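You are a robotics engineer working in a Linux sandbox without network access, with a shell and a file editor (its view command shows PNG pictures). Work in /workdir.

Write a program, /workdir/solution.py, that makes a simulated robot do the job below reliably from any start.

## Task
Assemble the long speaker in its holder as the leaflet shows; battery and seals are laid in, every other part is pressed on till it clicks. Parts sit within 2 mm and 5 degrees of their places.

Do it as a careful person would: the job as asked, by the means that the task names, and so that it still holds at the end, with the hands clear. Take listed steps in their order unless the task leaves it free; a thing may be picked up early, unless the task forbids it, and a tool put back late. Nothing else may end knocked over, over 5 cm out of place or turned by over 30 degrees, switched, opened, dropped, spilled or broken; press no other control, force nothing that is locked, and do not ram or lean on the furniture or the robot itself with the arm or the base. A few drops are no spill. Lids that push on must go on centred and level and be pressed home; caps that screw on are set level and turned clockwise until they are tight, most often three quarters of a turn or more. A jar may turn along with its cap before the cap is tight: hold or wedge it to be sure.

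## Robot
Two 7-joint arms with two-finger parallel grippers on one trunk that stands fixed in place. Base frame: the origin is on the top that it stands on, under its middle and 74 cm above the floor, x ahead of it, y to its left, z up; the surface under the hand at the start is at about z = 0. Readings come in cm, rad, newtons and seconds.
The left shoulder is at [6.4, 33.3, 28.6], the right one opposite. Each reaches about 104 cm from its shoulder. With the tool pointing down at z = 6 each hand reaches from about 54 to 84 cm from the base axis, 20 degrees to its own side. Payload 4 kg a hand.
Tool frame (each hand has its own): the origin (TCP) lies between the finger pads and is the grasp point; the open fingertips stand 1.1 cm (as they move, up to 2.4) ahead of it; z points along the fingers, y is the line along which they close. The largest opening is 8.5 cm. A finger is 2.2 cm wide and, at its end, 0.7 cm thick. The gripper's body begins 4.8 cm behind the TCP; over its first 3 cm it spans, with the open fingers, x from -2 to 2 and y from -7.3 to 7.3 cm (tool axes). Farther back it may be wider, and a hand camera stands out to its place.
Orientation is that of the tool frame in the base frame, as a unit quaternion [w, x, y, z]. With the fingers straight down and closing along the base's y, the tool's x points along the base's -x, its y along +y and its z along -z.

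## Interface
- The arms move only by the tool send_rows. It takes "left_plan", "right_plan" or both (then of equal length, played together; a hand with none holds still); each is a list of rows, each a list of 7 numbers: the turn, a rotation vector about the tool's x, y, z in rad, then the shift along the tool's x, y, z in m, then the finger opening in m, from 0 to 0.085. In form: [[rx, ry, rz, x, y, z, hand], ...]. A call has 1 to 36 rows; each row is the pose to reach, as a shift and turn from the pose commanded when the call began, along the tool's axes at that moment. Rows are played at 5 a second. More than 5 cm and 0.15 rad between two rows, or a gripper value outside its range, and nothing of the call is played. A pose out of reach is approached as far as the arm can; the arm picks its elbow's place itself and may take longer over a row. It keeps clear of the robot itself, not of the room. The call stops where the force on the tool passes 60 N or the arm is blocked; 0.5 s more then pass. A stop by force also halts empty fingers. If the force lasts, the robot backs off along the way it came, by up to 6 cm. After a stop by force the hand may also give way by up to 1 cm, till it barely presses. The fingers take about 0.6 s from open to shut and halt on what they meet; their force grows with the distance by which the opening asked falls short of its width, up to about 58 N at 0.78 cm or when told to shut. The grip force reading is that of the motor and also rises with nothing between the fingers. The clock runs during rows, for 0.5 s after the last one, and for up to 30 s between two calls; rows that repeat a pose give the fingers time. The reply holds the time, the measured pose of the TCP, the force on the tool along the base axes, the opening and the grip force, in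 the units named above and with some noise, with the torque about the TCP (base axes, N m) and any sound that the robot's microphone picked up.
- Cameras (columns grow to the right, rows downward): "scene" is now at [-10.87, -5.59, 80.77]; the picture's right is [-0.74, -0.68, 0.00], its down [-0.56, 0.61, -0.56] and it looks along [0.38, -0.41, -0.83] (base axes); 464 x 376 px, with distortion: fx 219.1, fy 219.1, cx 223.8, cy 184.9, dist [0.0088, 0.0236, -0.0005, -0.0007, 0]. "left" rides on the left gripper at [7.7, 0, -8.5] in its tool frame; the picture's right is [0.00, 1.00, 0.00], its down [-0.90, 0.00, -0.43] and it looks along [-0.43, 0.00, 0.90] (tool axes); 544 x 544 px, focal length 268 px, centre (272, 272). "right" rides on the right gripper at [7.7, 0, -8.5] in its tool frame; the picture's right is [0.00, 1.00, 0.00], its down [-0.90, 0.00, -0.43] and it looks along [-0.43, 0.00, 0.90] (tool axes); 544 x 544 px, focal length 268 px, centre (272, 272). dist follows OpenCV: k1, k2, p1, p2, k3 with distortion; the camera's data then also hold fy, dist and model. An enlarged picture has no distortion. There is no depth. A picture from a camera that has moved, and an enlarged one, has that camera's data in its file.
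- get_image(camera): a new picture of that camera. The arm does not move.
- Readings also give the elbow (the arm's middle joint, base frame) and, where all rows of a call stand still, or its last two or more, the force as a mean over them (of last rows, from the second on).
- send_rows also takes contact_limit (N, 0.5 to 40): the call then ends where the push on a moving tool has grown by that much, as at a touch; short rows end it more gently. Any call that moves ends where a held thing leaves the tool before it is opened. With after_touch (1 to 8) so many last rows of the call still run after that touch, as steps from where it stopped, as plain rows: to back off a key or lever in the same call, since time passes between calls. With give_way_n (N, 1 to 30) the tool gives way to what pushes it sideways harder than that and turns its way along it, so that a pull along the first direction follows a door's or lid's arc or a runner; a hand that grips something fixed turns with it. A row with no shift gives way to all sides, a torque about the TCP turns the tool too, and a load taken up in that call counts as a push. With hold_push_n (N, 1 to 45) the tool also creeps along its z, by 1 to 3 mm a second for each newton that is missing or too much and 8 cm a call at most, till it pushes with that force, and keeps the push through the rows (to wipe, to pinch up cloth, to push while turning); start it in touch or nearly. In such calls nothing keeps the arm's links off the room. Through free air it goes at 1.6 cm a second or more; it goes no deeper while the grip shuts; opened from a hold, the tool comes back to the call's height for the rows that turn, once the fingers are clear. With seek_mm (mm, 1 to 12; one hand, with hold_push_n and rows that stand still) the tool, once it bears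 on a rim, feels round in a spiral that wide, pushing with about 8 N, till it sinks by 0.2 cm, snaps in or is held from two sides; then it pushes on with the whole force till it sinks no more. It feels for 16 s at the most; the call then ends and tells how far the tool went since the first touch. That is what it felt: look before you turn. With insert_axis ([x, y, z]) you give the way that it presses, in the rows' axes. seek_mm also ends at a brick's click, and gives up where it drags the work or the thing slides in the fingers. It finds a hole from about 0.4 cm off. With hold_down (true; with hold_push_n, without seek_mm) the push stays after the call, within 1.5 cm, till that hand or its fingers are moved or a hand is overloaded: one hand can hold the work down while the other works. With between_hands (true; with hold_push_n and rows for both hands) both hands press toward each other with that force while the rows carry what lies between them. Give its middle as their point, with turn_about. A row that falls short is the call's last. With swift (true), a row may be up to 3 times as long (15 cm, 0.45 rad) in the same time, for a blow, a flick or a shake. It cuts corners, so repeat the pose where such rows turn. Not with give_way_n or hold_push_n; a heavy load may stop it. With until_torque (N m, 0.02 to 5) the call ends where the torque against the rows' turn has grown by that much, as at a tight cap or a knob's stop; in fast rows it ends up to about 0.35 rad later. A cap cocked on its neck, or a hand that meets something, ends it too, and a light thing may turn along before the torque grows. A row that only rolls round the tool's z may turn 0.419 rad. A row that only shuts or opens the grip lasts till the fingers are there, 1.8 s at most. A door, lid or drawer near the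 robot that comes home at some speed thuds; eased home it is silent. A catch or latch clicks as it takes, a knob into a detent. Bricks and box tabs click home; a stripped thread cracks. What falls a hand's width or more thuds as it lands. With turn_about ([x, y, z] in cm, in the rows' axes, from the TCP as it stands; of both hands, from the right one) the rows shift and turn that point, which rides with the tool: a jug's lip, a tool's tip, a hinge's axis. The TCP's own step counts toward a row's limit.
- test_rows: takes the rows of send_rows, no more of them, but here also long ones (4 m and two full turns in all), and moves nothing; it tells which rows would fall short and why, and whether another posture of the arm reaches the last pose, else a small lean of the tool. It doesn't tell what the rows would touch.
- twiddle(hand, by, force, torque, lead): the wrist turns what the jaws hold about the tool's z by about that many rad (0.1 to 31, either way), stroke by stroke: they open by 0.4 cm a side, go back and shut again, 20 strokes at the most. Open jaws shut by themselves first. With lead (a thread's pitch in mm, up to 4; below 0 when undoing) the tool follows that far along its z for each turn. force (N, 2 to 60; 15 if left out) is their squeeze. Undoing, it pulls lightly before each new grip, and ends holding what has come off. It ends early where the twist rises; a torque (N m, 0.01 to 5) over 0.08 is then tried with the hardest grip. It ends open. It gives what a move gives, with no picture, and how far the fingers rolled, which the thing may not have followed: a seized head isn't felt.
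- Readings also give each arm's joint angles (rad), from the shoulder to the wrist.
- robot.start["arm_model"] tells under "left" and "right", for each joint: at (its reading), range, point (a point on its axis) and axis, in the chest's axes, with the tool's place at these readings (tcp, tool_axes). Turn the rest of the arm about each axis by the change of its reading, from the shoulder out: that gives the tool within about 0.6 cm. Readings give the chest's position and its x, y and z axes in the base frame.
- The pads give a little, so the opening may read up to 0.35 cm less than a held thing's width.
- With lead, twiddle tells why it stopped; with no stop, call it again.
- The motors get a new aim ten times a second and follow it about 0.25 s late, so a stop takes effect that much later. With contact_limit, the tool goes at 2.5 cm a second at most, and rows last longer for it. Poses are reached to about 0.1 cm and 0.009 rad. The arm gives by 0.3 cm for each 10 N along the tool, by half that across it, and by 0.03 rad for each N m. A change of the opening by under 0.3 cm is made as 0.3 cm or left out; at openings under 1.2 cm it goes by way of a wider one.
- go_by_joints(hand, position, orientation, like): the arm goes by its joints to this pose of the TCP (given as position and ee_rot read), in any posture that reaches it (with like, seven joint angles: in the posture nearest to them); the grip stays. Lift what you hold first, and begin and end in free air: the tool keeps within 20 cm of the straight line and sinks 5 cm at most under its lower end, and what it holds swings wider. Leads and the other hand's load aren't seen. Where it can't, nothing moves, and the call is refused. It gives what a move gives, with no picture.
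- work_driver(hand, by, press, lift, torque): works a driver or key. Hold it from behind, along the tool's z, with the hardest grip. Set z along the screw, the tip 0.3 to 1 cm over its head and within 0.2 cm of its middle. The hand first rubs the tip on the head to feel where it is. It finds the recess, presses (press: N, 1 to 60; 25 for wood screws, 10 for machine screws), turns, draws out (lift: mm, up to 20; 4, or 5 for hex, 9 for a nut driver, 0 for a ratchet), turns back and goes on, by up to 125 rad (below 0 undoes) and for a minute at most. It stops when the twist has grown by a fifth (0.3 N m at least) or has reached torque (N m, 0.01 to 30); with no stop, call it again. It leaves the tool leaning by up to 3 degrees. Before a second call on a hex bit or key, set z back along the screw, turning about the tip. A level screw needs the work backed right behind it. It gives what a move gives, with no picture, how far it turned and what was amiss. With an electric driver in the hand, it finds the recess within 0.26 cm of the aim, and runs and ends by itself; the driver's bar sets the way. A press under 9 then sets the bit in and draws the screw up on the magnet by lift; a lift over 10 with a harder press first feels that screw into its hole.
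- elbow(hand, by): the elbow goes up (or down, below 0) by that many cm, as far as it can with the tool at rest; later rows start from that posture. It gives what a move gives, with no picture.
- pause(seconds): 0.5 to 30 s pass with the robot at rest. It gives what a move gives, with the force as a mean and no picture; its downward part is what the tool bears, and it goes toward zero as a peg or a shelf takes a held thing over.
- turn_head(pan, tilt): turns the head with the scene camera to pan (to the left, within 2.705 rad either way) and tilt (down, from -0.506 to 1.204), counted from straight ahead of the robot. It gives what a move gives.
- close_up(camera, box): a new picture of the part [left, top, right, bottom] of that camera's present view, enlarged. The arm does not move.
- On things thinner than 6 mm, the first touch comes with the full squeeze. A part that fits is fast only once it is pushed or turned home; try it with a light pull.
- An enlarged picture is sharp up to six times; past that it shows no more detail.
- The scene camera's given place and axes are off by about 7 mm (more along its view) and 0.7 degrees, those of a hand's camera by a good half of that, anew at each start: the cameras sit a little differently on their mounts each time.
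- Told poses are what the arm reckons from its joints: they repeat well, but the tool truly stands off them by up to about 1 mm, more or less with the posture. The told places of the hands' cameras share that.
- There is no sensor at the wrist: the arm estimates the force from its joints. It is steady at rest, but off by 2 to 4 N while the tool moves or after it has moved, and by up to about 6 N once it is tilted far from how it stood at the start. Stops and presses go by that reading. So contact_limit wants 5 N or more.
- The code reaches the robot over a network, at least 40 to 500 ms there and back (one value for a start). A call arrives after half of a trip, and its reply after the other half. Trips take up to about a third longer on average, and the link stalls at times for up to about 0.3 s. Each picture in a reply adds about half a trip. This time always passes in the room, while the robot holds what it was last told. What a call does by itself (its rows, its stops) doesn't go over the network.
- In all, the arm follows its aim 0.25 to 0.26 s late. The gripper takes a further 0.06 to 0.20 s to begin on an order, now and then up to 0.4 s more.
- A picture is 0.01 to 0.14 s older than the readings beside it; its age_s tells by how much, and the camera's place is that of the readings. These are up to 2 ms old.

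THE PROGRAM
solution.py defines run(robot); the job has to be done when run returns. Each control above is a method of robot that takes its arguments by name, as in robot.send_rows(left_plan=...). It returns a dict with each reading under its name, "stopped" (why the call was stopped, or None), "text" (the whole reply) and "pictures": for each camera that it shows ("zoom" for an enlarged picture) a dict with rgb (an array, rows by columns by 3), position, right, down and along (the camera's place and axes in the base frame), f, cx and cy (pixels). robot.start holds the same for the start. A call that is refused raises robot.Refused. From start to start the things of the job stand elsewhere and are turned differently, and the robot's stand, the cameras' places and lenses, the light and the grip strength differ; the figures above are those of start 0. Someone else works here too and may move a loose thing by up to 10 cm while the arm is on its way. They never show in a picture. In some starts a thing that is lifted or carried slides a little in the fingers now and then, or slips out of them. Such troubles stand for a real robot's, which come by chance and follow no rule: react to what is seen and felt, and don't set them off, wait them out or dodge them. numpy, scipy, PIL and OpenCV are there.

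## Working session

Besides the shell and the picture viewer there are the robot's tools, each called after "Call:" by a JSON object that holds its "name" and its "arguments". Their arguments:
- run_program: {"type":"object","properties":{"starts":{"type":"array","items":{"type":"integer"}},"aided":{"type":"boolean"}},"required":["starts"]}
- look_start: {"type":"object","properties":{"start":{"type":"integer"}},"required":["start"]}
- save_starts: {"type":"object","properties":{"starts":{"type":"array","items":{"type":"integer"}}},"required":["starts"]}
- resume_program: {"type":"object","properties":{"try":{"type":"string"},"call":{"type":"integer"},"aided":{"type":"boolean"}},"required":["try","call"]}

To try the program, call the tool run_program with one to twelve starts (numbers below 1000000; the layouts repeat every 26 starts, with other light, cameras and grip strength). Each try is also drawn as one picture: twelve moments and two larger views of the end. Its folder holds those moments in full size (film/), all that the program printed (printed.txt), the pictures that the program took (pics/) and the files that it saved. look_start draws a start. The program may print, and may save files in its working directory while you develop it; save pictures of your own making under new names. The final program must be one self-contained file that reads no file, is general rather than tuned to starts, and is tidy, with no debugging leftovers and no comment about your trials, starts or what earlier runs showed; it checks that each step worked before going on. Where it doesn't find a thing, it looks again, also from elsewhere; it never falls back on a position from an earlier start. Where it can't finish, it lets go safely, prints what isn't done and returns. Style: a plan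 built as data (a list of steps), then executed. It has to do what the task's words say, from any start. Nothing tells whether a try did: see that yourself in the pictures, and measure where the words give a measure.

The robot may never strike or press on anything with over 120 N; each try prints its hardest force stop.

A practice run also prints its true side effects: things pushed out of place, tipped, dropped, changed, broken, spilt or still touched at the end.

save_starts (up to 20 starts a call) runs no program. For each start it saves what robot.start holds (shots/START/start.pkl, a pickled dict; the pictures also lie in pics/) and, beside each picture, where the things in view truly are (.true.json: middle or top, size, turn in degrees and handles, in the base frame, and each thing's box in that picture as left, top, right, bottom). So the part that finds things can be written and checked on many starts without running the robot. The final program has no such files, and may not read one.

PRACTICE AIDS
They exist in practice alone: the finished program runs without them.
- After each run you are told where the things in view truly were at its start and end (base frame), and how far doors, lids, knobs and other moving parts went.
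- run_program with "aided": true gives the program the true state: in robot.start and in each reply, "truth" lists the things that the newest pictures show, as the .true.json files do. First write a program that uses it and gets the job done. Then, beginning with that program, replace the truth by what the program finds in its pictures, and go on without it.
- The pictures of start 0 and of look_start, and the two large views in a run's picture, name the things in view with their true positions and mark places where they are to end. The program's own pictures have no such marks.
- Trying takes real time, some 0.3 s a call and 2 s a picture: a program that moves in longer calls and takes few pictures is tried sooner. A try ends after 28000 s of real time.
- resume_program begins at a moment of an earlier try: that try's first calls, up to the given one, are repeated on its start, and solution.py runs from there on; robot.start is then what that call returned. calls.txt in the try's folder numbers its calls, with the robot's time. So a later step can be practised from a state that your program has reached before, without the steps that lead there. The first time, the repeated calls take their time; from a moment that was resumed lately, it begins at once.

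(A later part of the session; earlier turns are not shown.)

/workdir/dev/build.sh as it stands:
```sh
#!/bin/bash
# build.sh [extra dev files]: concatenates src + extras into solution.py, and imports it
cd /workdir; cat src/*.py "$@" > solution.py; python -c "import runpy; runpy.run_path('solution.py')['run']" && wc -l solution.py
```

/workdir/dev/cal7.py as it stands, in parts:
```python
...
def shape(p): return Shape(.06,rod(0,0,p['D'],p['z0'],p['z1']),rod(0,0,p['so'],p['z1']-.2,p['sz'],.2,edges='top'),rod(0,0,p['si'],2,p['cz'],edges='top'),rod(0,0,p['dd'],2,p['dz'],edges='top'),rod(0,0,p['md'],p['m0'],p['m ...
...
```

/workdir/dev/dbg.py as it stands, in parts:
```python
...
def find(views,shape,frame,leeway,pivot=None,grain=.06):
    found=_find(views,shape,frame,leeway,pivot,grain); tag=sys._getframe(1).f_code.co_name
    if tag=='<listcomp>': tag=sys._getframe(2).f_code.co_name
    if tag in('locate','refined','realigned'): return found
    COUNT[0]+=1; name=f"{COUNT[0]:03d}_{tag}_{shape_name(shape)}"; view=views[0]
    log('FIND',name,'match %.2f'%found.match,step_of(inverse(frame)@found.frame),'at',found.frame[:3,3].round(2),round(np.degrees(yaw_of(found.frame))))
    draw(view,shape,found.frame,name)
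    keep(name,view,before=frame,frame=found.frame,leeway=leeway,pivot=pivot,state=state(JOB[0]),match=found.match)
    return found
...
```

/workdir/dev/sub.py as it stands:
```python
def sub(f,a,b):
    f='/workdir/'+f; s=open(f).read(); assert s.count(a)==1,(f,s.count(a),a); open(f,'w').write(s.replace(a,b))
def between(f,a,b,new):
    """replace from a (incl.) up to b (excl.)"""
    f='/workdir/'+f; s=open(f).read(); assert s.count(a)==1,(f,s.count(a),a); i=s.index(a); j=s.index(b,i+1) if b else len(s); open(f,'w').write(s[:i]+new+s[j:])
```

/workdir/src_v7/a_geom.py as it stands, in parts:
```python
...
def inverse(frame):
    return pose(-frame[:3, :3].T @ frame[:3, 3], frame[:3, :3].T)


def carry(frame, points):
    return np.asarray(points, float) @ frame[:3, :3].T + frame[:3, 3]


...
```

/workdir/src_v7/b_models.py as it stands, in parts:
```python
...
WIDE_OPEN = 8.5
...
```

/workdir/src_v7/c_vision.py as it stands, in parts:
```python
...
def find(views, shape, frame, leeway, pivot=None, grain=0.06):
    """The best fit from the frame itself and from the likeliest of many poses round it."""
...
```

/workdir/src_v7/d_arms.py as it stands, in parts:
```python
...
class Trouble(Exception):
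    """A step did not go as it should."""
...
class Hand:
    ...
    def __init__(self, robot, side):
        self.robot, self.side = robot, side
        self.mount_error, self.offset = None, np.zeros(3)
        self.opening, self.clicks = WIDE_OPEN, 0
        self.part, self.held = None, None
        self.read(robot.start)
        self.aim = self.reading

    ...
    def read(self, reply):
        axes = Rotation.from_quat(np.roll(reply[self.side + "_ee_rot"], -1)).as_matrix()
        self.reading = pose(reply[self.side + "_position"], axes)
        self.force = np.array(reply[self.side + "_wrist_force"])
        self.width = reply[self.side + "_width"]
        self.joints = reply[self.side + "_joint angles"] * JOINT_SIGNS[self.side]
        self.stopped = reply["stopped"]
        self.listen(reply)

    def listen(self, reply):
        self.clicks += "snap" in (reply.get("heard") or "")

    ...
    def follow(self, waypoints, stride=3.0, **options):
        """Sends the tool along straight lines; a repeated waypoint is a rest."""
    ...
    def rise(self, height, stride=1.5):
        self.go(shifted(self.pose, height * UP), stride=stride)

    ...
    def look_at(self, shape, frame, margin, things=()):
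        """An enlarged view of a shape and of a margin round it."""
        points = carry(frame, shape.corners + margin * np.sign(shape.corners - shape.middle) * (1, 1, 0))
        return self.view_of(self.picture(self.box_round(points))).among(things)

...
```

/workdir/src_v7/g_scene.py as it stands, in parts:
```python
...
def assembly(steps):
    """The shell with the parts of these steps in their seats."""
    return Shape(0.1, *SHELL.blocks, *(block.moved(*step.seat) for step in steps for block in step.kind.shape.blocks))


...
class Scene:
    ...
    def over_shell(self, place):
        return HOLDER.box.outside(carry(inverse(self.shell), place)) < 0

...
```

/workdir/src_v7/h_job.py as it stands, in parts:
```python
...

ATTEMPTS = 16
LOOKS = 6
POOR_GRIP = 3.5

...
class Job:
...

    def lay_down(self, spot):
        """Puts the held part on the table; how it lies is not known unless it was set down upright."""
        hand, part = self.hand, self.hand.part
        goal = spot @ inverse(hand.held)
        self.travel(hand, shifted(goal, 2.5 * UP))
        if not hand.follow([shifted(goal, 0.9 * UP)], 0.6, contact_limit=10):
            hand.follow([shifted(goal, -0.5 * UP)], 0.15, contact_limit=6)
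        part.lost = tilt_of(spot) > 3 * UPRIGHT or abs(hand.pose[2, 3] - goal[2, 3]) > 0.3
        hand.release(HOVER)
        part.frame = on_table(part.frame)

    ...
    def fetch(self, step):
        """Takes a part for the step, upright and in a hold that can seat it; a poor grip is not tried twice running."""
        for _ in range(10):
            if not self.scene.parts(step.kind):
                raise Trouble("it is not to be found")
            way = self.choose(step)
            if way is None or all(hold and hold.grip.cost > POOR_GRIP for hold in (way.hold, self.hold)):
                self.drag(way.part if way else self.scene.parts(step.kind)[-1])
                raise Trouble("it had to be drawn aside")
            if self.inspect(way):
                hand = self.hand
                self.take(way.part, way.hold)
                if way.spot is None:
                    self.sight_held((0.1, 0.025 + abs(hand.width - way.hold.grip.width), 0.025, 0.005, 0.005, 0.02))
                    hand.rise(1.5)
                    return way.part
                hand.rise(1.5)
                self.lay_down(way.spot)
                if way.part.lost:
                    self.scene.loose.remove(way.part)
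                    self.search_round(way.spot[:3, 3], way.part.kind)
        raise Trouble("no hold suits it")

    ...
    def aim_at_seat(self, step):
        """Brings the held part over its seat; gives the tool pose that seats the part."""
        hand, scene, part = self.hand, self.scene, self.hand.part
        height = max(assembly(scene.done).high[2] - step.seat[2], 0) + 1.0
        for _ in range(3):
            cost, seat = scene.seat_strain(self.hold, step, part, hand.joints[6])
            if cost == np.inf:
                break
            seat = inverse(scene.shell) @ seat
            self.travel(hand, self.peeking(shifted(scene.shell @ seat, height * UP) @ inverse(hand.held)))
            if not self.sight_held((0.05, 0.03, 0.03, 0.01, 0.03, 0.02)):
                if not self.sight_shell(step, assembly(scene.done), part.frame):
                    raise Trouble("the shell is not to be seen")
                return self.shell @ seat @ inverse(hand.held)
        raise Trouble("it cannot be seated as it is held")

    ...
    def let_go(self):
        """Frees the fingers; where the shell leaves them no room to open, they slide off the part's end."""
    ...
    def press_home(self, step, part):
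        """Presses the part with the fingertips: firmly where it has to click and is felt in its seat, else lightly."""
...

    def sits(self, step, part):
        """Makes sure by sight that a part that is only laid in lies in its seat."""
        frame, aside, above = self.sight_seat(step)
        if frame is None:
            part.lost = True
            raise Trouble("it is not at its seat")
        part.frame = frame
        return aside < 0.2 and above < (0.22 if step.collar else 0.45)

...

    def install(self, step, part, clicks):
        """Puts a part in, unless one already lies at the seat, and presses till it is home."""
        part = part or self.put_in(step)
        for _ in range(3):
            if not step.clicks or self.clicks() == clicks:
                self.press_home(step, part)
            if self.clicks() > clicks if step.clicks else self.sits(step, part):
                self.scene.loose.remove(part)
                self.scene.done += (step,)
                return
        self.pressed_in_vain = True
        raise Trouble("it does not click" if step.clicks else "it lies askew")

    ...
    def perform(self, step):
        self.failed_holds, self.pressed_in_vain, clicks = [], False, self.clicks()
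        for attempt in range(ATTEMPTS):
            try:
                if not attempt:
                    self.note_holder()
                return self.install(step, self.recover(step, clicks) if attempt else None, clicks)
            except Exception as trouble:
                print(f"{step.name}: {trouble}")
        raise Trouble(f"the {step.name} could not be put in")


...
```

```bash
cd /workdir; grep -h "passed its limit\|blocked\|PERFORM" runs/055_start101/log.txt runs/055_start74/log.txt runs/070_start114/log.txt | grep -B1 "passed its\|blocked" | sed 's/  */ /g' | cut -c1-200; grep -oh "stopped in row [0-9]* ([a-z]* hand): .\{25\}" runs/0[5-7]*/log.txt | sed 's/.*hand): //' | sort | uniq -c; grep -h "swing_to" runs/0[5-7]*/log.txt | grep -v "j3 [-0-9.]*  $" | cut -c1-220 | head; cat dev/r.py dev/fish.py
```

```text
[78] PERFORM battery clip real 213
[124] l press press [ 24.1 -37.94 5.44] F [-0. 1. 2.] w 0.0 g 38.9 t 246.9 j3 -0.02 stopped in row 2 (left hand): the arm was blocked
[135] l press press [ 24.07 -37.26 5.45] F [-1. 2. 1.] w 0.0 g 38.5 t 264.1 j3 -0.03 stopped in row 2 (left hand): the arm was blocked
[146] l press press [ 24.04 -37.28 5.43] F [1. 4. 3.] w 0.0 g 38.6 t 281.5 j3 -0.04 stopped in row 2 (left hand): the arm was blocked
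--
[76] PERFORM battery clip real 224
[130] l press press [ 24.08 -32.25 5.69] F [1. 0. 2.] w 0.0 g 35.4 t 276.7 j3 0.01 stopped in row 2 (left hand): the arm was blocked
[252] l press press [ 24.05 -31.63 5.67] F [-0. 1. 3.] w 0.0 g 33.8 t 605.5 j3 -0.02 snap stopped in row 2 (left hand): the force on the tool passed its limit at 60 N (the readings are from after the 
--
[281] PERFORM first seal real 644
[487] r follow glide [ 40.37 -37.83 7.7 ] F [ 1. -1. 6.] w 0.63 g 51.2 t 1340.5 j3 -0.09 stopped in row 22 (right hand): the force on the tool passed its limit at 69 N (the readings are from after th
[487] TROUBLE the right hand did not arrive: stopped in row 22 (right hand): the force on the tool passed its limit at 69 N (the readings are from after the stop); the commanded pose is now the measur
[489] r follow glide [ 40.36 -37.75 7.68] F [ 0. -2. 5.] w 0.59 g 50.8 t 1345.4 j3 -0.10 stopped in row 7 (right hand): the force on the tool passed its limit at 63 N (the readings are from after the
[489] TROUBLE the right hand did not arrive: stopped in row 7 (right hand): the force on the tool passed its limit at 63 N (the readings are from after the stop); the commanded pose is now the measure
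[491] r follow glide [ 40.52 -37.84 7.71] F [ 1. -1. 5.] w 0.59 g 51.4 t 1350.4 j3 -0.11 stopped in row 7 (right hand): the force on the tool passed its limit at 63 N (the readings are from after the
[491] TROUBLE the right hand did not arrive: stopped in row 7 (right hand): the force on the tool passed its limit at 63 N (the readings are from after the stop); the commanded pose is now the measure
[493] r follow glide [ 40.71 -37.81 7.7 ] F [1. 1. 7.] w 0.59 g 51.3 t 1355.3 j3 -0.12 stopped in row 7 (right hand): the force on the tool passed its limit at 64 N (the readings are from after the
[493] TROUBLE the right hand did not arrive: stopped in row 7 (right hand): the force on the tool passed its limit at 64 N (the readings are from after the stop); the commanded pose is now the measure
[495] r follow glide [ 40.94 -37.71 7.67] F [ 0. -0. 6.] w 0.59 g 51.4 t 1360.2 j3 -0.13 stopped in row 7 (right hand): the force on the tool passed its limit at 64 N (the readings are from after the
[495] TROUBLE the right hand did not arrive: stopped in row 7 (right hand): the force on the tool passed its limit at 64 N (the readings are from after the stop); the commanded pose is now the measure
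[497] r follow glide [ 41.04 -37.7 7.64] F [ 0. -2. 9.] w 0.59 g 51.0 t 1365.1 j3 -0.13 stopped in row 7 (right hand): the force on the tool passed its limit at 62 N (the readings are from after the
[497] TROUBLE the right hand did not arrive: stopped in row 7 (right hand): the force on the tool passed its limit at 62 N (the readings are from after the stop); the commanded pose is now the measure
[501] r follow swing [ 40.65 -37.9 7.63] F [1. 0. 8.] w 0.59 g 50.9 t 1373.3 j3 -0.02 stopped in row 2 (right hand): the force on the tool passed its limit at 65 N (the readings are from after the
[501] TROUBLE the right hand did not arrive: stopped in row 2 (right hand): the force on the tool passed its limit at 65 N (the readings are from after the stop); the commanded pose is now the measure
[505] r follow swing [ 40.55 -37.85 7.64] F [-1. 0. 5.] w 0.59 g 51.4 t 1381.4 j3 -0.03 stopped in row 2 (right hand): the force on the tool passed its limit at 67 N (the readings are from after the
[505] TROUBLE the right hand did not arrive: stopped in row 2 (right hand): the force on the tool passed its limit at 67 N (the readings are from after the stop); the commanded pose is now the measure
[507] r follow glide [ 40.69 -37.77 7.65] F [-1. -1. 6.] w 0.59 g 50.9 t 1386.8 j3 -0.04 stopped in row 9 (right hand): the force on the tool passed its limit at 60 N (the readings are from after the
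[507] TROUBLE the right hand did not arrive: stopped in row 9 (right hand): the force on the tool passed its limit at 60 N (the readings are from after the stop); the commanded pose is now the measure
[511] r follow swing [ 40.57 -37.81 7.66] F [ 1. -1. 7.] w 0.59 g 51.2 t 1394.6 j3 -0.02 stopped in row 2 (right hand): the force on the tool passed its limit at 66 N (the readings are from after the
      4 the arm was blocked (fore
      2 the arm was blocked (hand
     17 the arm was blocked (uppe
      2 the force on the tool cha
     23 the force on the tool pas
    189 the held thing left the t
[152]    r swing_to swing_to [ 38.76 -62.85   8.6 ] F [ 1. -2.  1.] w 2.32 g 0.0 t 360.4 j3 0.03  stopped (right hand): the held thing left the tool
[351]    r swing_to swing_to [ 45.18 -67.1   11.34] F [0. 4. 3.] w 5.16 g 0.1 t 834.1 j3 0.01  stopped (right hand): the held thing left the tool
[288]    r swing_to swing_to [ 18.26 -51.38  32.03] F [-0.  3. -2.] w 5.6 g 20.3 t 657.9 j3 -0.54  stopped (right hand): the arm was blocked (forearm on something outside)
[429]    r swing_to swing_to [13.32 19.16 14.47] F [  6. -10.  14.] w 8.37 g 0.0 t 1348.2 j3 0.17  stopped (right hand): the force on the tool passed its limit at 68 N (the readings are from after the stop)
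[432]    r swing_to swing_to [26.99 17.98 11.04] F [ 1.  2. -1.] w 8.53 g 0.1 t 1362.1 j3 1.02  stopped (right hand): the force on the tool passed its limit at 63 N (the readings are from after the stop)
[618]    r swing_to swing_to [12.56 18.12 12.43] F [ 6. -8.  3.] w 8.56 g 0.0 t 1967.9 j3 0.13  stopped (right hand): the force on the tool passed its limit at 70 N (the readings are from after the stop)
[896]    r swing_to swing_to [24.31 26.58 14.66] F [2. 1. 3.] w 8.53 g 0.1 t 2779.9 j3 0.18  stopped (right hand): the force on the tool passed its limit at 120 N (the readings are from after the stop)
[478]    r swing_to swing_to [ 23.3  -68.82   8.37] F [ 1.  2. -0.] w 3.92 g 0.1 t 1099.3 j3 0.04  stopped (right hand): the held thing left the tool
RESUME='/workdir/runs/037_start32/030_sight_shell_shell.pkl'; FALLEN=66; UNTIL=2

# practice only: the clip or the module is dropped into the shell again as soon as it has been fished out
FISH={'drops':0,'tries':0}
def SETUP(robot):
    for n in range(99):
        try: os.mkdir(f'/workdir/dev/tick/{n}'); break
        except FileExistsError: pass
    FISH['rng']=np.random.default_rng(int(time.time()*1000)%10**9+n); FISH['step']=PLAN[WHICH[n%len(WHICH)]]; LIMIT[0]=99; print('FISH',FISH['step'].name)
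WHICH=(3,1,3,3); ATTEMPTS=99; NDROPS=6
def redrop(job):
    hand,step,rng=job.hand,FISH['step'],FISH['rng']; part=hand.part
    if FISH['drops']: print('  fished after',FISH['tries'],'tries'); log('FISHED',FISH['tries'])
    if FISH['drops']>=NDROPS: raise Enough('all fished')
    FISH['drops']+=1; FISH['tries']=0; off=np.r_[rng.normal(0,.8),np.clip(rng.normal(0,.5),-1,1),0]
    low=carry(part.frame,part.kind.shape.skin)[:,2].min(); by=carry(job.scene.shell,np.array(step.seat)+off)-part.middle; by[2]=5.8-low
    _travel(job,hand,shifted(hand.pose,by)); log('DROP',off); w=hand.opening; hand.part=None
    hand.set_opening(hand.width+1.5); hand.part=part; hand.set_opening(w); raise Trouble('test drop')
_aim,_lay,_rec,_left=Job.aim_at_seat,Job.lay_down,Job.recover,Job.left_in_seat
def mine(job): return job.hand.part and job.hand.part.kind is FISH['step'].kind
def aim(job,step): return redrop(job) if mine(job) else _aim(job,step)
def lay(job,spot): return redrop(job) if mine(job) and FISH['drops'] else _lay(job,spot)
def rec(job,step,clicks):
    if step is FISH['step'] and FISH['drops']:
        if FISH['tries']==0: job.failed_holds=[]
        FISH['tries']+=1
        if FISH['tries']>7: raise Enough('stuck')
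    return _rec(job,step,clicks)
Job.aim_at_seat,Job.lay_down,Job.recover=aim,lay,rec
Job.left_in_seat=lambda job,step: None if step is FISH['step'] else _left(job,step)
```

```bash
cd /workdir
cat > /tmp/ed.py <<'EOF'
import sys; sys.path.insert(0,'dev')
from sub import sub, between
H='src/h_job.py'; A='src/d_arms.py'
sub(H,'ATTEMPTS = 16\n','ATTEMPTS = 16\nHARD_STOPS = 4\n')
sub(A,'self.opening, self.clicks = WIDE_OPEN, 0\n','self.opening, self.clicks, self.hard_stops = WIDE_OPEN, 0, 0\n')
sub(A,'''        self.stopped = reply["stopped"]
        self.listen(reply)
''','''        self.stopped = reply["stopped"]
        self.hard_stops += any(sign in (self.stopped or "") for sign in ("passed its limit", "was blocked"))
        self.listen(reply)
''')
sub(H,'''    def lay_down(self, spot):
''','''    def lift(self):
        """Lifts the part that was taken; one that brings the shell up with it is set down again."""
        hand, scene, part, start = self.hand, self.scene, self.hand.part, self.hand.pose
        hand.rise(1.4)
        if scene.over_shell(carry(self.picked_from, part.kind.shape.middle)):
            view = hand.look_at(part.kind.shape, part.frame, 2.5, [(part.kind.shape, part.frame)])
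            resting, raised = (find([view], assembly(scene.done), frame, (0.08, 0.08, 0.08, 0.03, 0.03, 0.005), part.frame)
                               for frame in (scene.shell, hand.pose @ inverse(start) @ scene.shell))
            if raised.match > resting.match + 0.05:
                hand.follow([start], 0.3, contact_limit=8)
                self.let_go()
                self.pressed_in_vain = False
                raise Trouble("it is fast in the shell")

    def lay_down(self, spot):
''')
sub(H,'''                    hand.rise(1.5)
                    return way.part
                hand.rise(1.5)
                self.lay_down(way.spot)
''','''                    self.lift()
                    return way.part
                self.lift()
                self.lay_down(way.spot)
''')
sub(H,'''    def sits(self, step, part):
        """Makes sure by sight that a part that is only laid in lies in its seat."""
''','''    def sits(self, step, part, snugly):
        """Makes sure by sight that a part that is only laid in lies in its seat, snugly or at least well enough."""
''')
sub(H,'return aside < 0.2 and above < (0.22 if step.collar else 0.45)','return aside < 0.2 and above < (0.45 if not step.collar else 0.22 if snugly else 0.4)')
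sub(H,'''        for _ in range(3):
            if not step.clicks or self.clicks() == clicks:
                self.press_home(step, part)
            if self.clicks() > clicks if step.clicks else self.sits(step, part):''','''        for tries_left in (2, 1, 0):
            if not step.clicks or self.clicks() == clicks:
                self.press_home(step, part)
            if self.clicks() > clicks if step.clicks else self.sits(step, part, snugly=tries_left > 0):''')
sub(H,'''    def install(self, step, part, clicks):''','''    def hard_stops(self):
        return sum(hand.hard_stops for hand in self.hands.values())

    def install(self, step, part, clicks):''')
sub(H,'''        self.failed_holds, self.pressed_in_vain, clicks = [], False, self.clicks()
        for attempt in range(ATTEMPTS):
            try:''','''        """Tries the step till it is done; gives up after many attempts, or where the arm keeps running into something."""
        self.failed_holds, self.pressed_in_vain = [], False
        clicks, hard_stops = self.clicks(), self.hard_stops()
        for attempt in takewhile(lambda _: self.hard_stops() < hard_stops + HARD_STOPS, range(ATTEMPTS)):
            try:''')
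EOF
python /tmp/ed.py; sed -n '/def fetch/,/def peeking/p' src/h_job.py; ls runs/070_start114/state_*; cat dev/x91b.py
```

```text
    def fetch(self, step):
        """Takes a part for the step, upright and in a hold that can seat it; a poor grip is not tried twice running."""
        for _ in range(10):
            if not self.scene.parts(step.kind):
                raise Trouble("it is not to be found")
            way = self.choose(step)
            if way is None or all(hold and hold.grip.cost > POOR_GRIP for hold in (way.hold, self.hold)):
                self.drag(way.part if way else self.scene.parts(step.kind)[-1])
                raise Trouble("it had to be drawn aside")
            if self.inspect(way):
                hand = self.hand
                self.take(way.part, way.hold)
                if way.spot is None:
                    self.sight_held((0.1, 0.025 + abs(hand.width - way.hold.grip.width), 0.025, 0.005, 0.005, 0.02))
                    self.lift()
                    return way.part
                self.lift()
                self.lay_down(way.spot)
                if way.part.lost:
                    self.scene.loose.remove(way.part)
                    self.search_round(way.spot[:3, 3], way.part.kind)
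        raise Trouble("no hold suits it")

    def peeking(self, tool):
runs/070_start114/state_130.pkl
runs/070_start114/state_195.pkl
runs/070_start114/state_245.pkl
runs/070_start114/state_27.pkl
runs/070_start114/state_281.pkl
runs/070_start114/state_76.pkl

RESUME='/workdir/runs/064_start91/state_643.pkl'
def kept(f):
    d=pickle.load(open(f,'rb')); rgb=cv2.imdecode(d['png'],1)
    return View(dict(rgb=rgb,f=d['f'],cx=d['c'][0],cy=d['c'][1]),d['camera'],[(gripper_shape(round(d.get('width',8.5),1)),d['tool'])]),d['tool']
_nh=Job.note_holder; _put=Job.put_in
def note_holder(j):
    Job.note_holder=_nh; v,tool=kept('/workdir/runs/064_start91/147_changes_ref.pkl'); j.before=('right',tool),v
def put_in(j,step):
    Job.put_in=_put; h=j.hand; h.opening=0; h.rise(4); j.shell=j.scene.shell; p=j.scene.parts(step.kind)[0]; p.frame=j.shell@pose(step.seat); return p
Job.note_holder=note_holder; Job.put_in=put_in
```

```bash
cd /workdir; cat > dev/x114.py <<'EOF'

RESUME='/workdir/runs/070_start114/state_281.pkl'; UNTIL=7
_sits=Job.sits; NS=[0]
def sits(j,step,part,snugly):
    NS[0]+=1; r=_sits(j,step,part,snugly); return r and NS[0]>3
Job.sits=sits
EOF
dev/build.sh dev/dbg.py dev/x114.py
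```

```text
2574 solution.py
```

Call:
{"name": "resume_program", "arguments": {"try": "070_start114", "call": 281}}

```text
start 114: the program ran to its end; ended at 1006 s after 169 calls; force stops 0; side effects: none; picture: runs/071_start114/film.png
truly, at the start (base frame, cm): battery pack middle [17.8, -25.4, 0.8], turned -155.0 degrees; orange seal middle [39.6, -77.6, 0.2], turned 36.0 degrees; orange seal middle [53.2, -68.9, 0.2], turned -63.0 degrees; white battery clip middle [22.9, -32.1, 0.7], turned -26.0 degrees; circuit board middle [10.5, -14.4, 2.2], turned 43.0 degrees; red wireless module middle [29.6, -13.1, 0.5], turned 11.0 degrees; black baffle middle [40.4, -28.1, 0.9], turned 106.0 degrees; bar driver middle [47.9, -49.3, 1.3], turned -150.0 degrees; ribbed volume knob middle [17.4, -77.6, 0.8], turned -34.0 degrees; orange power button middle [47.5, -41.7, 0.6], turned -126.0 degrees; long grille middle [39.4, -59.2, 0.8], turned -89.0 degrees; leaflet middle [62.4, -38.7, 13.3], turned -89.0 degrees; header card middle [36.5, -8.8, 7.4], turned -180.0 degrees; short divider middle [43.6, 0.8, 2.1], turned -180.0 degrees; small red speaker middle [44.5, 10.0, 3.4], turned -86.0 degrees; long divider middle [36.5, -5.6, 2.1], turned -180.0 degrees
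truly, at the end (base frame, cm): battery pack middle [29.0, -35.0, 2.0], turned -90.0 degrees; orange seal middle [28.9, -42.7, 5.6], turned 67.0 degrees; orange seal middle [29.1, -33.4, 5.5], turned 89.0 degrees; white battery clip middle [29.0, -36.4, 2.6], turned -91.0 degrees; circuit board middle [29.0, -44.8, 4.0], turned -90.0 degrees; red wireless module middle [29.0, -42.1, 2.5], turned 90.0 degrees; black baffle middle [29.0, -40.0, 5.1], turned -90.0 degrees; bar driver middle [47.9, -49.3, 1.3], turned -150.0 degrees; bar driver middle [15.7, -54.7, 1.3], turned 7.0 degrees; silver bass disc middle [24.6, -60.7, 0.8], turned 95.0 degrees; ribbed volume knob middle [17.4, -77.6, 0.8], turned -34.0 degrees; orange power button middle [47.5, -41.7, 0.6], turned -126.0 degrees; long grille middle [39.4, -59.2, 0.8], turned -89.0 degrees; long grey shell middle [29.0, -40.0, 2.8], turned -90.0 degrees; leaflet middle [62.4, -38.7, 13.3], turned -89.0 degrees; header card middle [36.5, -8.8, 7.4], turned -180.0 degrees
first seal: it lies askew
first seal: it is fast in the shell
enough
real 859 calls 450
```

```bash
cd /workdir; grep "SEAT\|TROUBLE\|FIND.*lift\|genexpr\|INSPECT" runs/071_start114/log.txt | cut -c1-200; ls runs/071_start114/*.jpg | sed -n 12,30p
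```

```text
[285] INSPECT seal [ 52.8 -68.7   0.2] tilt 0 right lean 0 w 0.7 low -0.06 gcost 0.0 cost 1.0 close [-0.5   0.87  0.  ]
[322] SEAT aside 0.10 above 0.30
[337] SEAT aside 0.10 above 0.29
[352] SEAT aside 0.10 above 0.28
[352] TROUBLE it lies askew
[358] INSPECT seal [ 29.1 -33.4   5.4] tilt 0 right lean 20 w 0.7 low -0.06 gcost 2.0 cost 14.4 close [ 1.    0.02 -0.  ]
[362] INSPECT seal [ 28.9 -33.5   5.4] tilt 0 left lean 20 w 0.7 low -0.06 gcost 2.0 cost 15.7 close [-1.   -0.02  0.  ] -> spot [ 40.7 -35.9   0. ] tilt 0
[378] FIND 020_<genexpr>_shell match 0.41 [-0.098  0.498  0.003  0.046  0.011 -0.001] at [ 29.45 -39.95   0.  ] -90
[378] FIND 021_<genexpr>_shell match 0.64 [ 0.022  0.074  0.009  0.018 -0.002 -0.003] at [ 28.95 -40.     1.01] -90
[381] TROUBLE it is fast in the shell
[389] SEAT aside 0.13 above 0.22
[389] INSTALL first seal IN SEAT
[404] SEAT aside 0.13 above 0.16
[414] INSPECT seal [ 39.3 -77.4   0.2] tilt 0 right lean 0 w 0.7 low -0.06 gcost 0.0 cost 1.0 close [-0.26  0.97  0.  ]
[450] SEAT aside 0.03 above 0.13
runs/071_start114/012_align_shell.jpg
runs/071_start114/013_changes.jpg
runs/071_start114/014_recognise_seal.jpg
runs/071_start114/015_identify_seal.jpg
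runs/071_start114/016_recognise_seal.jpg
runs/071_start114/017_identify_seal.jpg
runs/071_start114/018_align_shell.jpg
runs/071_start114/019_align_shell.jpg
runs/071_start114/020_<genexpr>_shell.jpg
runs/071_start114/021_<genexpr>_shell.jpg
runs/071_start114/022_sight_shell_shell.jpg
runs/071_start114/023_sight_seat_seal.jpg
runs/071_start114/024_sight_shell_shell.jpg
runs/071_start114/025_sight_seat_seal.jpg
runs/071_start114/026_align_shell.jpg
runs/071_start114/027_inspect_seal.jpg
runs/071_start114/028_sight_held_seal.jpg
runs/071_start114/029_sight_held_seal.jpg
runs/071_start114/030_sight_shell_shell.jpg
```

```bash
cd /workdir; cat dev/ev.py; ls runs/070_start104 | grep -v "^[0-9][0-9][0-9]_\|^state"; cat runs/070_start104/printed.txt; grep -rl "truth" runs/0[3-6]*/log.txt | head -3
```

```text
# compact event list of runs
import re,sys
for run in sys.argv[1:]:
    print('==',run.split('/')[-1]); L=open(run+'/log.txt').read().split('\n'); out=[]; diff=0
    for i,l in enumerate(L):
        n=l.split(']')[0][1:]
        if ' DROP ' in l: out.append('\n %s DROP'%n)
        elif 'PERFORM' in l: out.append('\n%s: '%l.split('PERFORM')[1].split('real')[0].strip())
        elif 'CHANGES' in l: diff=2; out.append('D'+l.split()[2][:3])
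        elif 'ROUND' in l: diff=0; out.append('R')
        elif 'IDENT' in l:
            m=re.search(r'IDENT (\d+)\S+ match ([\d.]+) at \[(.*?)\].*tilt (\d+)',l); p=[float(x) for x in m[3].split()]
            tr=eval(L[i+1].split('truth')[1]) if 'truth' in L[i+1] else []
            e=min([(sum((a-b)**2 for a,b in zip(p,t[0]))**.5,t[2]) for t in tr],default=(9,0))
            if diff or e[0]<1.5 or float(m[2])>.4: out.append('%s%s(m%s e%.1f t%s/%s)'%('d' if diff else 'i',m[1],m[2][1:],e[0],m[4],e[1]))
            diff=max(diff-1,0)
        elif 'TROUBLE' in l: out.append('!'+{'it is not between the fingers':'lost'}.get(l.split('TROUBLE ')[1],l.split('TROUBLE ')[1][:22]))
        elif 'LAY_DOWN' in l: out.append('lay')
        elif 'TIP_OUT' in l: out.append('TIP!')
        elif 'DRAG' in l: out.append('DRAG')
        elif 'IN SEAT' in l: out.append('inseat')
        elif 'BUG' in l: out.append('BUG')
    s=' '.join(out); print('\n'.join(x for x in s.replace('\n ',' ').split('\n') if '!' in x))
calls.txt
film
film.png
log.txt
pics
printed.txt
solution.py
The speaker is assembled.
real 1350 calls 534
runs/054_start1002/log.txt
runs/054_start1003/log.txt
runs/054_start1004/log.txt
```

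```bash
cd /workdir
python - <<'EOF'
import sys; sys.path.insert(0,'dev')
from sub import sub
sub('dev/dbg.py',"if tag=='<listcomp>': tag=sys._getframe(2).f_code.co_name","if tag in('<listcomp>','<genexpr>'): tag=sys._getframe(2).f_code.co_name")
EOF
sed 's/^WHICH=.*/WHICH=(3,1,2,1); ATTEMPTS=99; NDROPS=3/' dev/fish.py > dev/fish2.py; rm -rf dev/tick; mkdir dev/tick; dev/build.sh dev/dbg.py dev/fish2.py
```

```text
2597 solution.py
```

Call:
{"name": "run_program", "arguments": {"starts": [1101,1102,1103,1104], "aided": true}}

```text
start 1101: the program ran to its end; ended at 381 s after 179 calls; force stops 0; side effects: bar clip is still touched; picture: runs/072_start1101/film.png
truly, at the start (base frame, cm): battery pack middle [26.8, -32.6, 0.8], turned -43.0 degrees; orange seal middle [37.0, -78.1, 0.2], turned -42.0 degrees; orange seal middle [12.5, -53.9, 0.2], turned -170.0 degrees; white battery clip middle [19.9, -30.4, 0.7], turned 134.0 degrees; circuit board middle [15.9, -45.7, 2.2], turned 175.0 degrees; black baffle middle [41.6, -32.4, 0.9], turned -103.0 degrees; bar driver middle [38.4, -66.8, 1.3], turned 64.0 degrees; bar driver middle [22.7, -68.1, 1.3], turned -176.0 degrees; silver bass disc middle [9.8, -67.4, 0.8], turned 119.0 degrees; ribbed volume knob middle [39.2, -91.4, 0.8], turned 32.0 degrees; orange power button middle [40.5, -85.9, 0.6], turned 20.0 degrees; long grille middle [47.3, -66.6, 0.8], turned 103.0 degrees; leaflet middle [62.9, 7.0, 13.3], turned -90.0 degrees; small red speaker middle [44.5, 0.0, 3.4], turned -86.0 degrees; short divider middle [43.6, -9.2, 2.1], turned -180.0 degrees; header card middle [36.5, -18.8, 7.4], turned -180.0 degrees
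truly, at the end (base frame, cm): battery pack middle [29.0, -45.0, 2.0], turned -90.0 degrees; white battery clip middle [29.2, -47.3, 4.8], turned 25.0 degrees; circuit board middle [15.9, -45.7, 2.2], turned 175.0 degrees; red wireless module middle [49.6, -54.0, 0.5], turned 14.0 degrees; black baffle middle [41.6, -32.4, 0.9], turned -103.0 degrees; silver bass disc middle [9.8, -67.4, 0.8], turned 119.0 degrees; long grille middle [47.3, -66.6, 0.8], turned 103.0 degrees; long grey shell middle [29.0, -50.0, 2.8], turned -90.0 degrees; header card middle [36.5, -18.8, 7.4], turned -180.0 degrees; long divider middle [36.5, -15.6, 2.1], turned -180.0 degrees; leaflet middle [62.9, -50.0, 13.3], turned -90.0 degrees; price card middle [30.0, -12.4, 2.4], turned -180.0 degrees; short divider middle [29.4, -9.2, 2.1], turned -180.0 degrees; short divider middle [43.6, -9.2, 2.1], turned -180.0 degrees
FISH battery clip
battery clip: it is not between the fingers
  fished after 1 tries
battery clip: it is not between the fingers
  fished after 1 tries
battery clip: it is not between the fingers
  fished after 1 tries
all fished
real 407 calls 179

start 1102: the program ran to its end; ended at 542 s after 212 calls; force stops 0; side effects: bar board is still touched; picture: runs/072_start1102/film.png
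truly, at the start (base frame, cm): battery pack middle [17.8, -25.4, 0.8], turned -155.0 degrees; orange seal middle [39.6, -77.6, 0.2], turned 36.0 degrees; orange seal middle [53.2, -68.9, 0.2], turned -63.0 degrees; white battery clip middle [22.9, -32.1, 0.7], turned -26.0 degrees; circuit board middle [10.5, -14.4, 2.2], turned 43.0 degrees; red wireless module middle [29.6, -13.1, 0.5], turned 11.0 degrees; black baffle middle [40.4, -28.1, 0.9], turned 106.0 degrees; bar driver middle [47.9, -49.3, 1.3], turned -150.0 degrees; orange power button middle [47.5, -41.7, 0.6], turned -126.0 degrees; long grille middle [39.4, -59.2, 0.8], turned -89.0 degrees; leaflet middle [62.4, -38.7, 13.3], turned -89.0 degrees; header card middle [36.5, -8.8, 7.4], turned -180.0 degrees; short divider middle [43.6, 0.8, 2.1], turned -180.0 degrees; long grey shell middle [29.0, -40.0, 2.8], turned -90.0 degrees; small red speaker middle [44.5, 10.0, 3.4], turned -86.0 degrees; long divider middle [36.5, -5.6, 2.1], turned -180.0 degrees
truly, at the end (base frame, cm): battery pack middle [29.0, -35.0, 2.0], turned 89.0 degrees; white battery clip middle [29.0, -36.4, 2.6], turned -90.0 degrees; circuit board middle [29.6, -46.3, 8.4], turned 43.0 degrees; red wireless module middle [29.6, -13.1, 0.5], turned 11.0 degrees; black baffle middle [40.4, -28.1, 0.9], turned 106.0 degrees; bar driver middle [47.9, -49.3, 1.3], turned -150.0 degrees; bar driver middle [15.7, -54.7, 1.3], turned 7.0 degrees; silver bass disc middle [24.6, -60.7, 0.8], turned 95.0 degrees; orange power button middle [47.5, -41.7, 0.6], turned -126.0 degrees; long grille middle [39.4, -59.2, 0.8], turned -89.0 degrees; long grey shell middle [29.0, -40.0, 2.8], turned -90.0 degrees; leaflet middle [62.4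, -38.7, 13.3], turned -89.0 degrees; header card middle [36.5, -8.8, 7.4], turned -180.0 degrees; long divider middle [36.5, -5.6, 2.1], turned -180.0 degrees; price card middle [30.0, -2.4, 2.4], turned -180.0 degrees
FISH board
board: it is not between the fingers
  fished after 1 tries
board: it is not between the fingers
  fished after 1 tries
board: it is not between the fingers
  fished after 1 tries
all fished
real 542 calls 212

start 1103: the program ran to its end; ended at 848 s after 281 calls; force stops 0; side effects: none; picture: runs/072_start1103/film.png
truly, at the start (base frame, cm): battery pack middle [6.5, -14.5, 0.8], turned -107.0 degrees; orange seal middle [9.2, -65.8, 0.2], turned -44.0 degrees; orange seal middle [36.5, -61.3, 0.2], turned 10.0 degrees; white battery clip middle [21.1, -52.1, 0.7], turned 77.0 degrees; circuit board middle [26.5, -23.1, 2.2], turned -116.0 degrees; red wireless module middle [19.5, -16.2, 0.5], turned 89.0 degrees; black baffle middle [42.0, -22.4, 0.9], turned -63.0 degrees; bar driver middle [25.5, -60.3, 1.3], turned -158.0 degrees; bar driver middle [53.6, -65.9, 1.3], turned 40.0 degrees; silver bass disc middle [12.8, -54.6, 0.8], turned 0.0 degrees; ribbed volume knob middle [37.9, -54.1, 0.8], turned -92.0 degrees; orange power button middle [27.7, -54.7, 0.6], turned -121.0 degrees; long grille middle [16.4, -35.8, 0.8], turned -97.0 degrees; header card middle [36.5, -8.8, 7.4], turned -180.0 degrees; short divider middle [43.6, 0.8, 2.1], turned -180.0 degrees; long divider middle [36.5, -5.6, 2.1], turned -180.0 degrees
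truly, at the end (base frame, cm): battery pack middle [29.1, -35.0, 2.0], turned 90.0 degrees; orange seal middle [9.2, -65.8, 0.2], turned -44.0 degrees; orange seal middle [36.5, -61.3, 0.2], turned 10.0 degrees; white battery clip middle [29.1, -36.4, 2.6], turned 91.0 degrees; circuit board middle [29.1, -44.8, 4.0], turned -90.0 degrees; red wireless module middle [28.7, -43.5, 2.7], turned -12.0 degrees; black baffle middle [42.0, -22.4, 0.9], turned -63.0 degrees; bar driver middle [25.5, -60.3, 1.3], turned -158.0 degrees; ribbed volume knob middle [37.9, -54.1, 0.8], turned -92.0 degrees; orange power button middle [27.7, -54.7, 0.6], turned -121.0 degrees; long grille middle [16.4, -35.8, 0.8], turned -97.0 degrees; long grey shell middle [29.1, -40.0, 2.8], turned -90.0 degrees; leaflet middle [62.9, -40.0, 13.3], turned -90.0 degrees; header card middle [36.5, -8.8, 7.4], turned -180.0 degrees; long divider middle [36.5, -5.6, 2.1], turned -180.0 degrees; price card middle [30.0, -2.4, 2.4], turned -180.0 degrees
FISH module
module: it is not between the fingers
module: it is not between the fingers
module: it is not between the fingers
module: it is not between the fingers
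module: it is not between the fingers
module: it is not between the fingers
module: it had to be drawn aside
module: it is not between the fingers
stuck
real 1008 calls 281

start 1104: the program ran to its end; ended at 357 s after 149 calls; force stops 0; side effects: bar clip is still touched; picture: runs/072_start1104/film.png
truly, at the start (base frame, cm): battery pack middle [36.9, -22.0, 0.8], turned 52.0 degrees; orange seal middle [14.7, -73.5, 0.2], turned -175.0 degrees; orange seal middle [12.6, -40.8, 0.2], turned -7.0 degrees; white battery clip middle [25.4, -56.6, 0.7], turned -146.0 degrees; circuit board middle [25.2, -21.1, 2.2], turned 6.0 degrees; red wireless module middle [12.1, -26.5, 0.5], turned 59.0 degrees; black baffle middle [43.6, -37.8, 0.9], turned -76.0 degrees; bar driver middle [23.8, -69.8, 1.3], turned 41.0 degrees; bar driver middle [12.6, -48.8, 1.3], turned 12.0 degrees; silver bass disc middle [40.8, -52.6, 0.8], turned 157.0 degrees; ribbed volume knob middle [11.7, -57.4, 0.8], turned -5.0 degrees; orange power button middle [55.2, -70.0, 0.6], turned 10.0 degrees; long grille middle [37.4, -65.1, 0.8], turned -117.0 degrees; header card middle [36.5, -8.8, 7.4], turned -180.0 degrees; short divider middle [43.6, 0.8, 2.1], turned -180.0 degrees; small red speaker middle [44.5, 10.0, 3.4], turned -86.0 degrees
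truly, at the end (base frame, cm): battery pack middle [29.0, -34.9, 2.0], turned -90.0 degrees; orange seal middle [14.7, -73.5, 0.2], turned -175.0 degrees; orange seal middle [12.6, -40.8, 0.2], turned -7.0 degrees; white battery clip middle [29.0, -42.8, 3.3], turned -132.0 degrees; circuit board middle [25.2, -21.1, 2.2], turned 6.0 degrees; red wireless module middle [12.1, -26.5, 0.5], turned 59.0 degrees; black baffle middle [43.6, -37.8, 0.9], turned -76.0 degrees; silver bass disc middle [40.8, -52.6, 0.8], turned 157.0 degrees; ribbed volume knob middle [11.7, -57.4, 0.8], turned -5.0 degrees; long grille middle [37.4, -65.1, 0.8], turned -117.0 degrees; long grey shell middle [29.0, -40.0, 2.8], turned -90.0 degrees; leaflet middle [62.7, -39.6, 13.3], turned -90.0 degrees; header card middle [36.5, -8.8, 7.4], turned -180.0 degrees; long divider middle [36.5, -5.6, 2.1], turned -180.0 degrees; price card middle [30.0, -2.4, 2.4], turned -180.0 degrees; short divider middle [29.4, 0.8, 2.1], turned -180.0 degrees
FISH battery clip
battery clip: it is not between the fingers
  fished after 1 tries
battery clip: it is not between the fingers
  fished after 1 tries
battery clip: it is not between the fingers
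  fished after 1 tries
all fished
real 393 calls 149
```

```bash
cd /workdir; grep -h "_lift_" runs/072*/log.txt | cut -c1-140; python dev/ev.py runs/072_start1103; grep "INSPECT\|IDENT\|truth\|take \|TROUBLE" runs/072_start1103/log.txt | tail -48 | sed 's/  */ /g' | cut -c1-170
```

```text
[143] FIND 048_lift_shell match 0.59 [ 0.035  0.075  0.077  0.001 -0.029  0.016] at [ 29.08 -50.09   0.08] -89
[143] FIND 049_lift_shell match 0.35 [ 0.211  0.055 -0.129 -0.052  0.002 -0.001] at [ 29.07 -50.3    1.32] -90
[160] FIND 057_lift_shell match 0.69 [-0.023  0.069 -0.153  0.005  0.002  0.001] at [ 29.17 -49.98  -0.15] -90
[160] FIND 058_lift_shell match 0.27 [-0.362 -0.009 -0.406  0.051  0.044 -0.002] at [ 29.13 -49.66   1.  ] -90
[179] FIND 066_lift_shell match 0.63 [-0.015 -0.058 -0.025 -0.004 -0.002 -0.002] at [ 29.06 -50.    -0.02] -90
[179] FIND 067_lift_shell match 0.33 [ 0.027 -0.019 -0.134  0.051  0.001 -0.002] at [ 29.12 -50.     1.23] -90
[172] FIND 049_lift_shell match 0.72 [-0.013  0.    -0.076 -0.003 -0.003  0.001] at [ 29.04 -40.06  -0.08] -90
[172] FIND 050_lift_shell match 0.34 [ 0.13   0.537 -0.065  0.092 -0.013  0.002] at [ 29.51 -40.19   1.34] -90
[192] FIND 059_lift_shell match 0.69 [ 0.012  0.001 -0.052 -0.001 -0.     0.   ] at [ 29.19 -39.9   -0.05] -90
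[192] FIND 060_lift_shell match 0.43 [ 0.116 -0.304 -0.157 -0.065 -0.013 -0.003] at [ 28.86 -40.     1.27] -90
[212] FIND 069_lift_shell match 0.70 [-0.015 -0.013 -0.08  -0.003 -0.001  0.001] at [ 29.05 -40.07  -0.08] -90
[212] FIND 070_lift_shell match 0.36 [ 0.344  0.357 -0.537  0.029 -0.067 -0.002] at [ 29.42 -40.44   0.85] -90
[111] FIND 039_lift_shell match 0.65 [-0.042 -0.004 -0.027  0.005 -0.     0.001] at [ 29.01 -39.97  -0.03] -90
[111] FIND 040_lift_shell match 0.22 [ 0.024  0.037  0.105  0.05  -0.005 -0.003] at [ 29.07 -40.04   1.53] -90
[130] FIND 048_lift_shell match 0.68 [-0.043 -0.065 -0.123 -0.002 -0.002  0.001] at [ 28.94 -39.98  -0.12] -90
[130] FIND 049_lift_shell match 0.26 [ 0.276  0.034  0.308  0.054 -0.025 -0.004] at [ 29.06 -40.27   1.74] -90
[149] FIND 057_lift_shell match 0.59 [ 0.029 -0.051 -0.085  0.002 -0.004  0.003] at [ 28.97 -39.99  -0.08] -90
[149] FIND 058_lift_shell match 0.27 [ 0.043 -0.037 -0.02  -0.024 -0.008 -0.002] at [ 28.98 -40.     1.41] -90
== 072_start1103
module:   152 DROP !lost D041 d043(m.78 e0.1 t148/148) d045(m.78 e0.1 t148/148) !lost D050 d052(m.33 e0.6 t101/90) d054(m.00 e1.6 t144/90) !lost D057 d059(m.41 e0.3 t101/90) d061(m.74 e0.4 t100/90) !lost D064 d066(m.37 e0.6 t101/90) d068(m.40 e0.5 t101/90) !lost D071 d073(m.40 e0.3 t101/90) d075(m.62 e0.1 t90/90) !lost D078 d080(m.58 e0.3 t100/90) d082(m.00 e2.5 t119/90) DRAG !it had to be drawn asi D085 d087(m.59 e0.3 t100/90) d089(m.53 e0.4 t101/90) !lost
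[209] IDENT 059_identify_module match 0.41 at [ 27.89 -43.53 2.99] up [ 0.83 0.52 -0.19] tilt 101 9s
[209] truth [([27.8, -43.4, 2.7], -15.0, 90)]
[209] IDENT 061_identify_module match 0.74 at [ 27.88 -43.53 3.02] up [-0.07 0.98 -0.18] tilt 100 9s
[209] truth [([27.8, -43.4, 2.7], -15.0, 90)]
[209] INSPECT module [ 27.9 -43.5 3. ] tilt 101 right lean 0 w 1.0 low 3.59 gcost 7.2 cost 18.2 close [-0.25 -0.97 -0. ] -> spot [ 41. -40.6 1.5] tilt 101
[214] r follow take [ 28.27 -43.44 7.4 ] F [1. 0. 1.] w 1.71 g 0.0 t 567.4 j3 0.01 
[215] r follow take [ 28.29 -43.44 6. ] F [1. 0. 0.] w 1.71 g 0.1 t 569.1 j3 0.00 
[216] r set_opening take [ 28.29 -43.45 6. ] F [1. 1. 0.] w 0.68 g 0.1 t 570.4 j3 0.00 
[217] r set_opening take [ 28.29 -43.45 6. ] F [1. 0. 0.] w 0.28 g 0.1 t 572.1 j3 0.00 
[217] TROUBLE it is not between the fingers
[224] IDENT 066_identify_module match 0.37 at [ 27.92 -43.51 3.27] up [ 0.88 0.44 -0.19] tilt 101 10s
[224] truth [([27.8, -43.4, 2.7], -15.0, 90)]
[224] IDENT 068_identify_module match 0.40 at [ 28. -43.54 3.18] up [-0.62 0.76 -0.19] tilt 101 10s
[224] truth [([27.8, -43.4, 2.7], -15.0, 90)]
[224] INSPECT module [ 27.9 -43.5 3.3] tilt 101 right lean 0 w 1.1 low 3.38 gcost 2.9 cost 16.9 close [-0.25 -0.97 0. ] -> spot [ 41.1 -40.6 1.5] tilt 101
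[229] r follow take [ 28.68 -43.54 7.65] F [2. 1. 1.] w 1.8 g 0.0 t 635.1 j3 0.02 
[230] r follow take [ 28.66 -43.56 5.79] F [2. 0. 0.] w 1.83 g 0.4 t 637.0 j3 0.02 
[231] r set_opening take [ 28.71 -43.59 5.79] F [ 1. -0. -0.] w 0.65 g 0.1 t 638.3 j3 0.02 
[232] r set_opening take [ 28.73 -43.58 5.79] F [ 1. -0. -0.] w 0.25 g 0.1 t 640.0 j3 0.02 
[233] r set_opening take [ 28.72 -43.58 5.79] F [ 1. -0. -0.] w 0.0 g 36.2 t 641.0 j3 0.02 
[233] TROUBLE it is not between the fingers
[240] IDENT 073_identify_module match 0.40 at [ 27.86 -43.6 2.99] up [ 0.83 0.52 -0.19] tilt 101 10s
[240] truth [([27.8, -43.5, 2.7], -14.0, 90)]
[240] IDENT 075_identify_module match 0.62 at [ 27.84 -43.54 2.66] up [ 0. 1. -0.] tilt 90 10s
[240] truth [([27.8, -43.5, 2.7], -14.0, 90)]
[240] INSPECT module [ 27.9 -43.6 3. ] tilt 101 right lean 0 w 1.0 low 3.59 gcost 8.3 cost 19.3 close [-0.24 -0.97 0. ] -> spot [ 41. -40.6 1.5] tilt 101
[245] r follow take [ 28.66 -43.65 7.43] F [ 2. -1. 0.] w 1.67 g 0.0 t 704.7 j3 0.02 
[246] r follow take [ 28.66 -43.63 6.01] F [ 1. -1. 2.] w 1.67 g 0.1 t 706.5 j3 0.01 
[247] r set_opening take [ 28.67 -43.63 6.02] F [ 1. -2. 1.] w 0.59 g 0.1 t 707.8 j3 0.02 
[248] r set_opening take [ 28.67 -43.63 6.01] F [ 1. -2. 1.] w 0.19 g 0.1 t 709.4 j3 0.02 
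[248] TROUBLE it is not between the fingers
[255] IDENT 080_identify_module match 0.58 at [ 27.8 -43.62 2.96] up [-0.01 0.98 -0.18] tilt 100 9s
[255] truth [([27.8, -43.5, 2.7], -14.0, 90)]
[255] IDENT 082_identify_module match 0.00 at [ 28.98 -44.93 4.41] up [-0.77 0.41 -0.48] tilt 119 9s
[255] truth [([27.8, -43.5, 2.7], -14.0, 90)]
[264] TROUBLE it had to be drawn aside
[271] IDENT 087_identify_module match 0.59 at [ 28.67 -43.6 3.03] up [ 0.01 0.99 -0.17] tilt 100 10s
[271] truth [([28.7, -43.5, 2.7], -12.0, 90)]
[271] IDENT 089_identify_module match 0.53 at [ 28.86 -43.61 3.04] up [-0.28 0.94 -0.19] tilt 101 10s
[271] truth [([28.7, -43.5, 2.7], -12.0, 90)]
[271] INSPECT module [ 28.7 -43.6 3. ] tilt 100 right lean 15 w 2.2 low 3.23 gcost 10.2 cost 22.1 close [-0.75 0.67 0. ] -> spot [ 41.2 -40.4 1. ] tilt 55
[276] r follow take [ 29.23 -43.04 6.94] F [ 1. -1. 1.] w 2.51 g 0.1 t 840.1 j3 -0.06 
[277] r follow take [ 29.3 -43.04 5.9 ] F [ 1. -2. -0.] w 2.51 g 0.0 t 841.6 j3 -0.07 
[278] r set_opening take [ 29.31 -43.04 5.9 ] F [ 1. -2. -0.] w 1.8 g 0.1 t 843.1 j3 -0.07 
[279] r set_opening take [ 29.31 -43.04 5.9 ] F [ 1. -2. -0.] w 1.4 g 0.1 t 844.4 j3 -0.07 
[280] r set_opening take [ 29.31 -43.04 5.9 ] F [ 1. -2. -0.] w 0.99 g 0.0 t 845.7 j3 -0.07 
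[281] r set_opening take [ 29.31 -43.04 5.9 ] F [ 1. -1. -0.] w 0.53 g 0.1 t 847.4 j3 -0.07 
[281] TROUBLE it is not between the fingers
```

```bash
cd /workdir; rm -rf src_v8; cp -r src src_v8; dev/build.sh dev/dbg.py
```

```text
2568 solution.py
```

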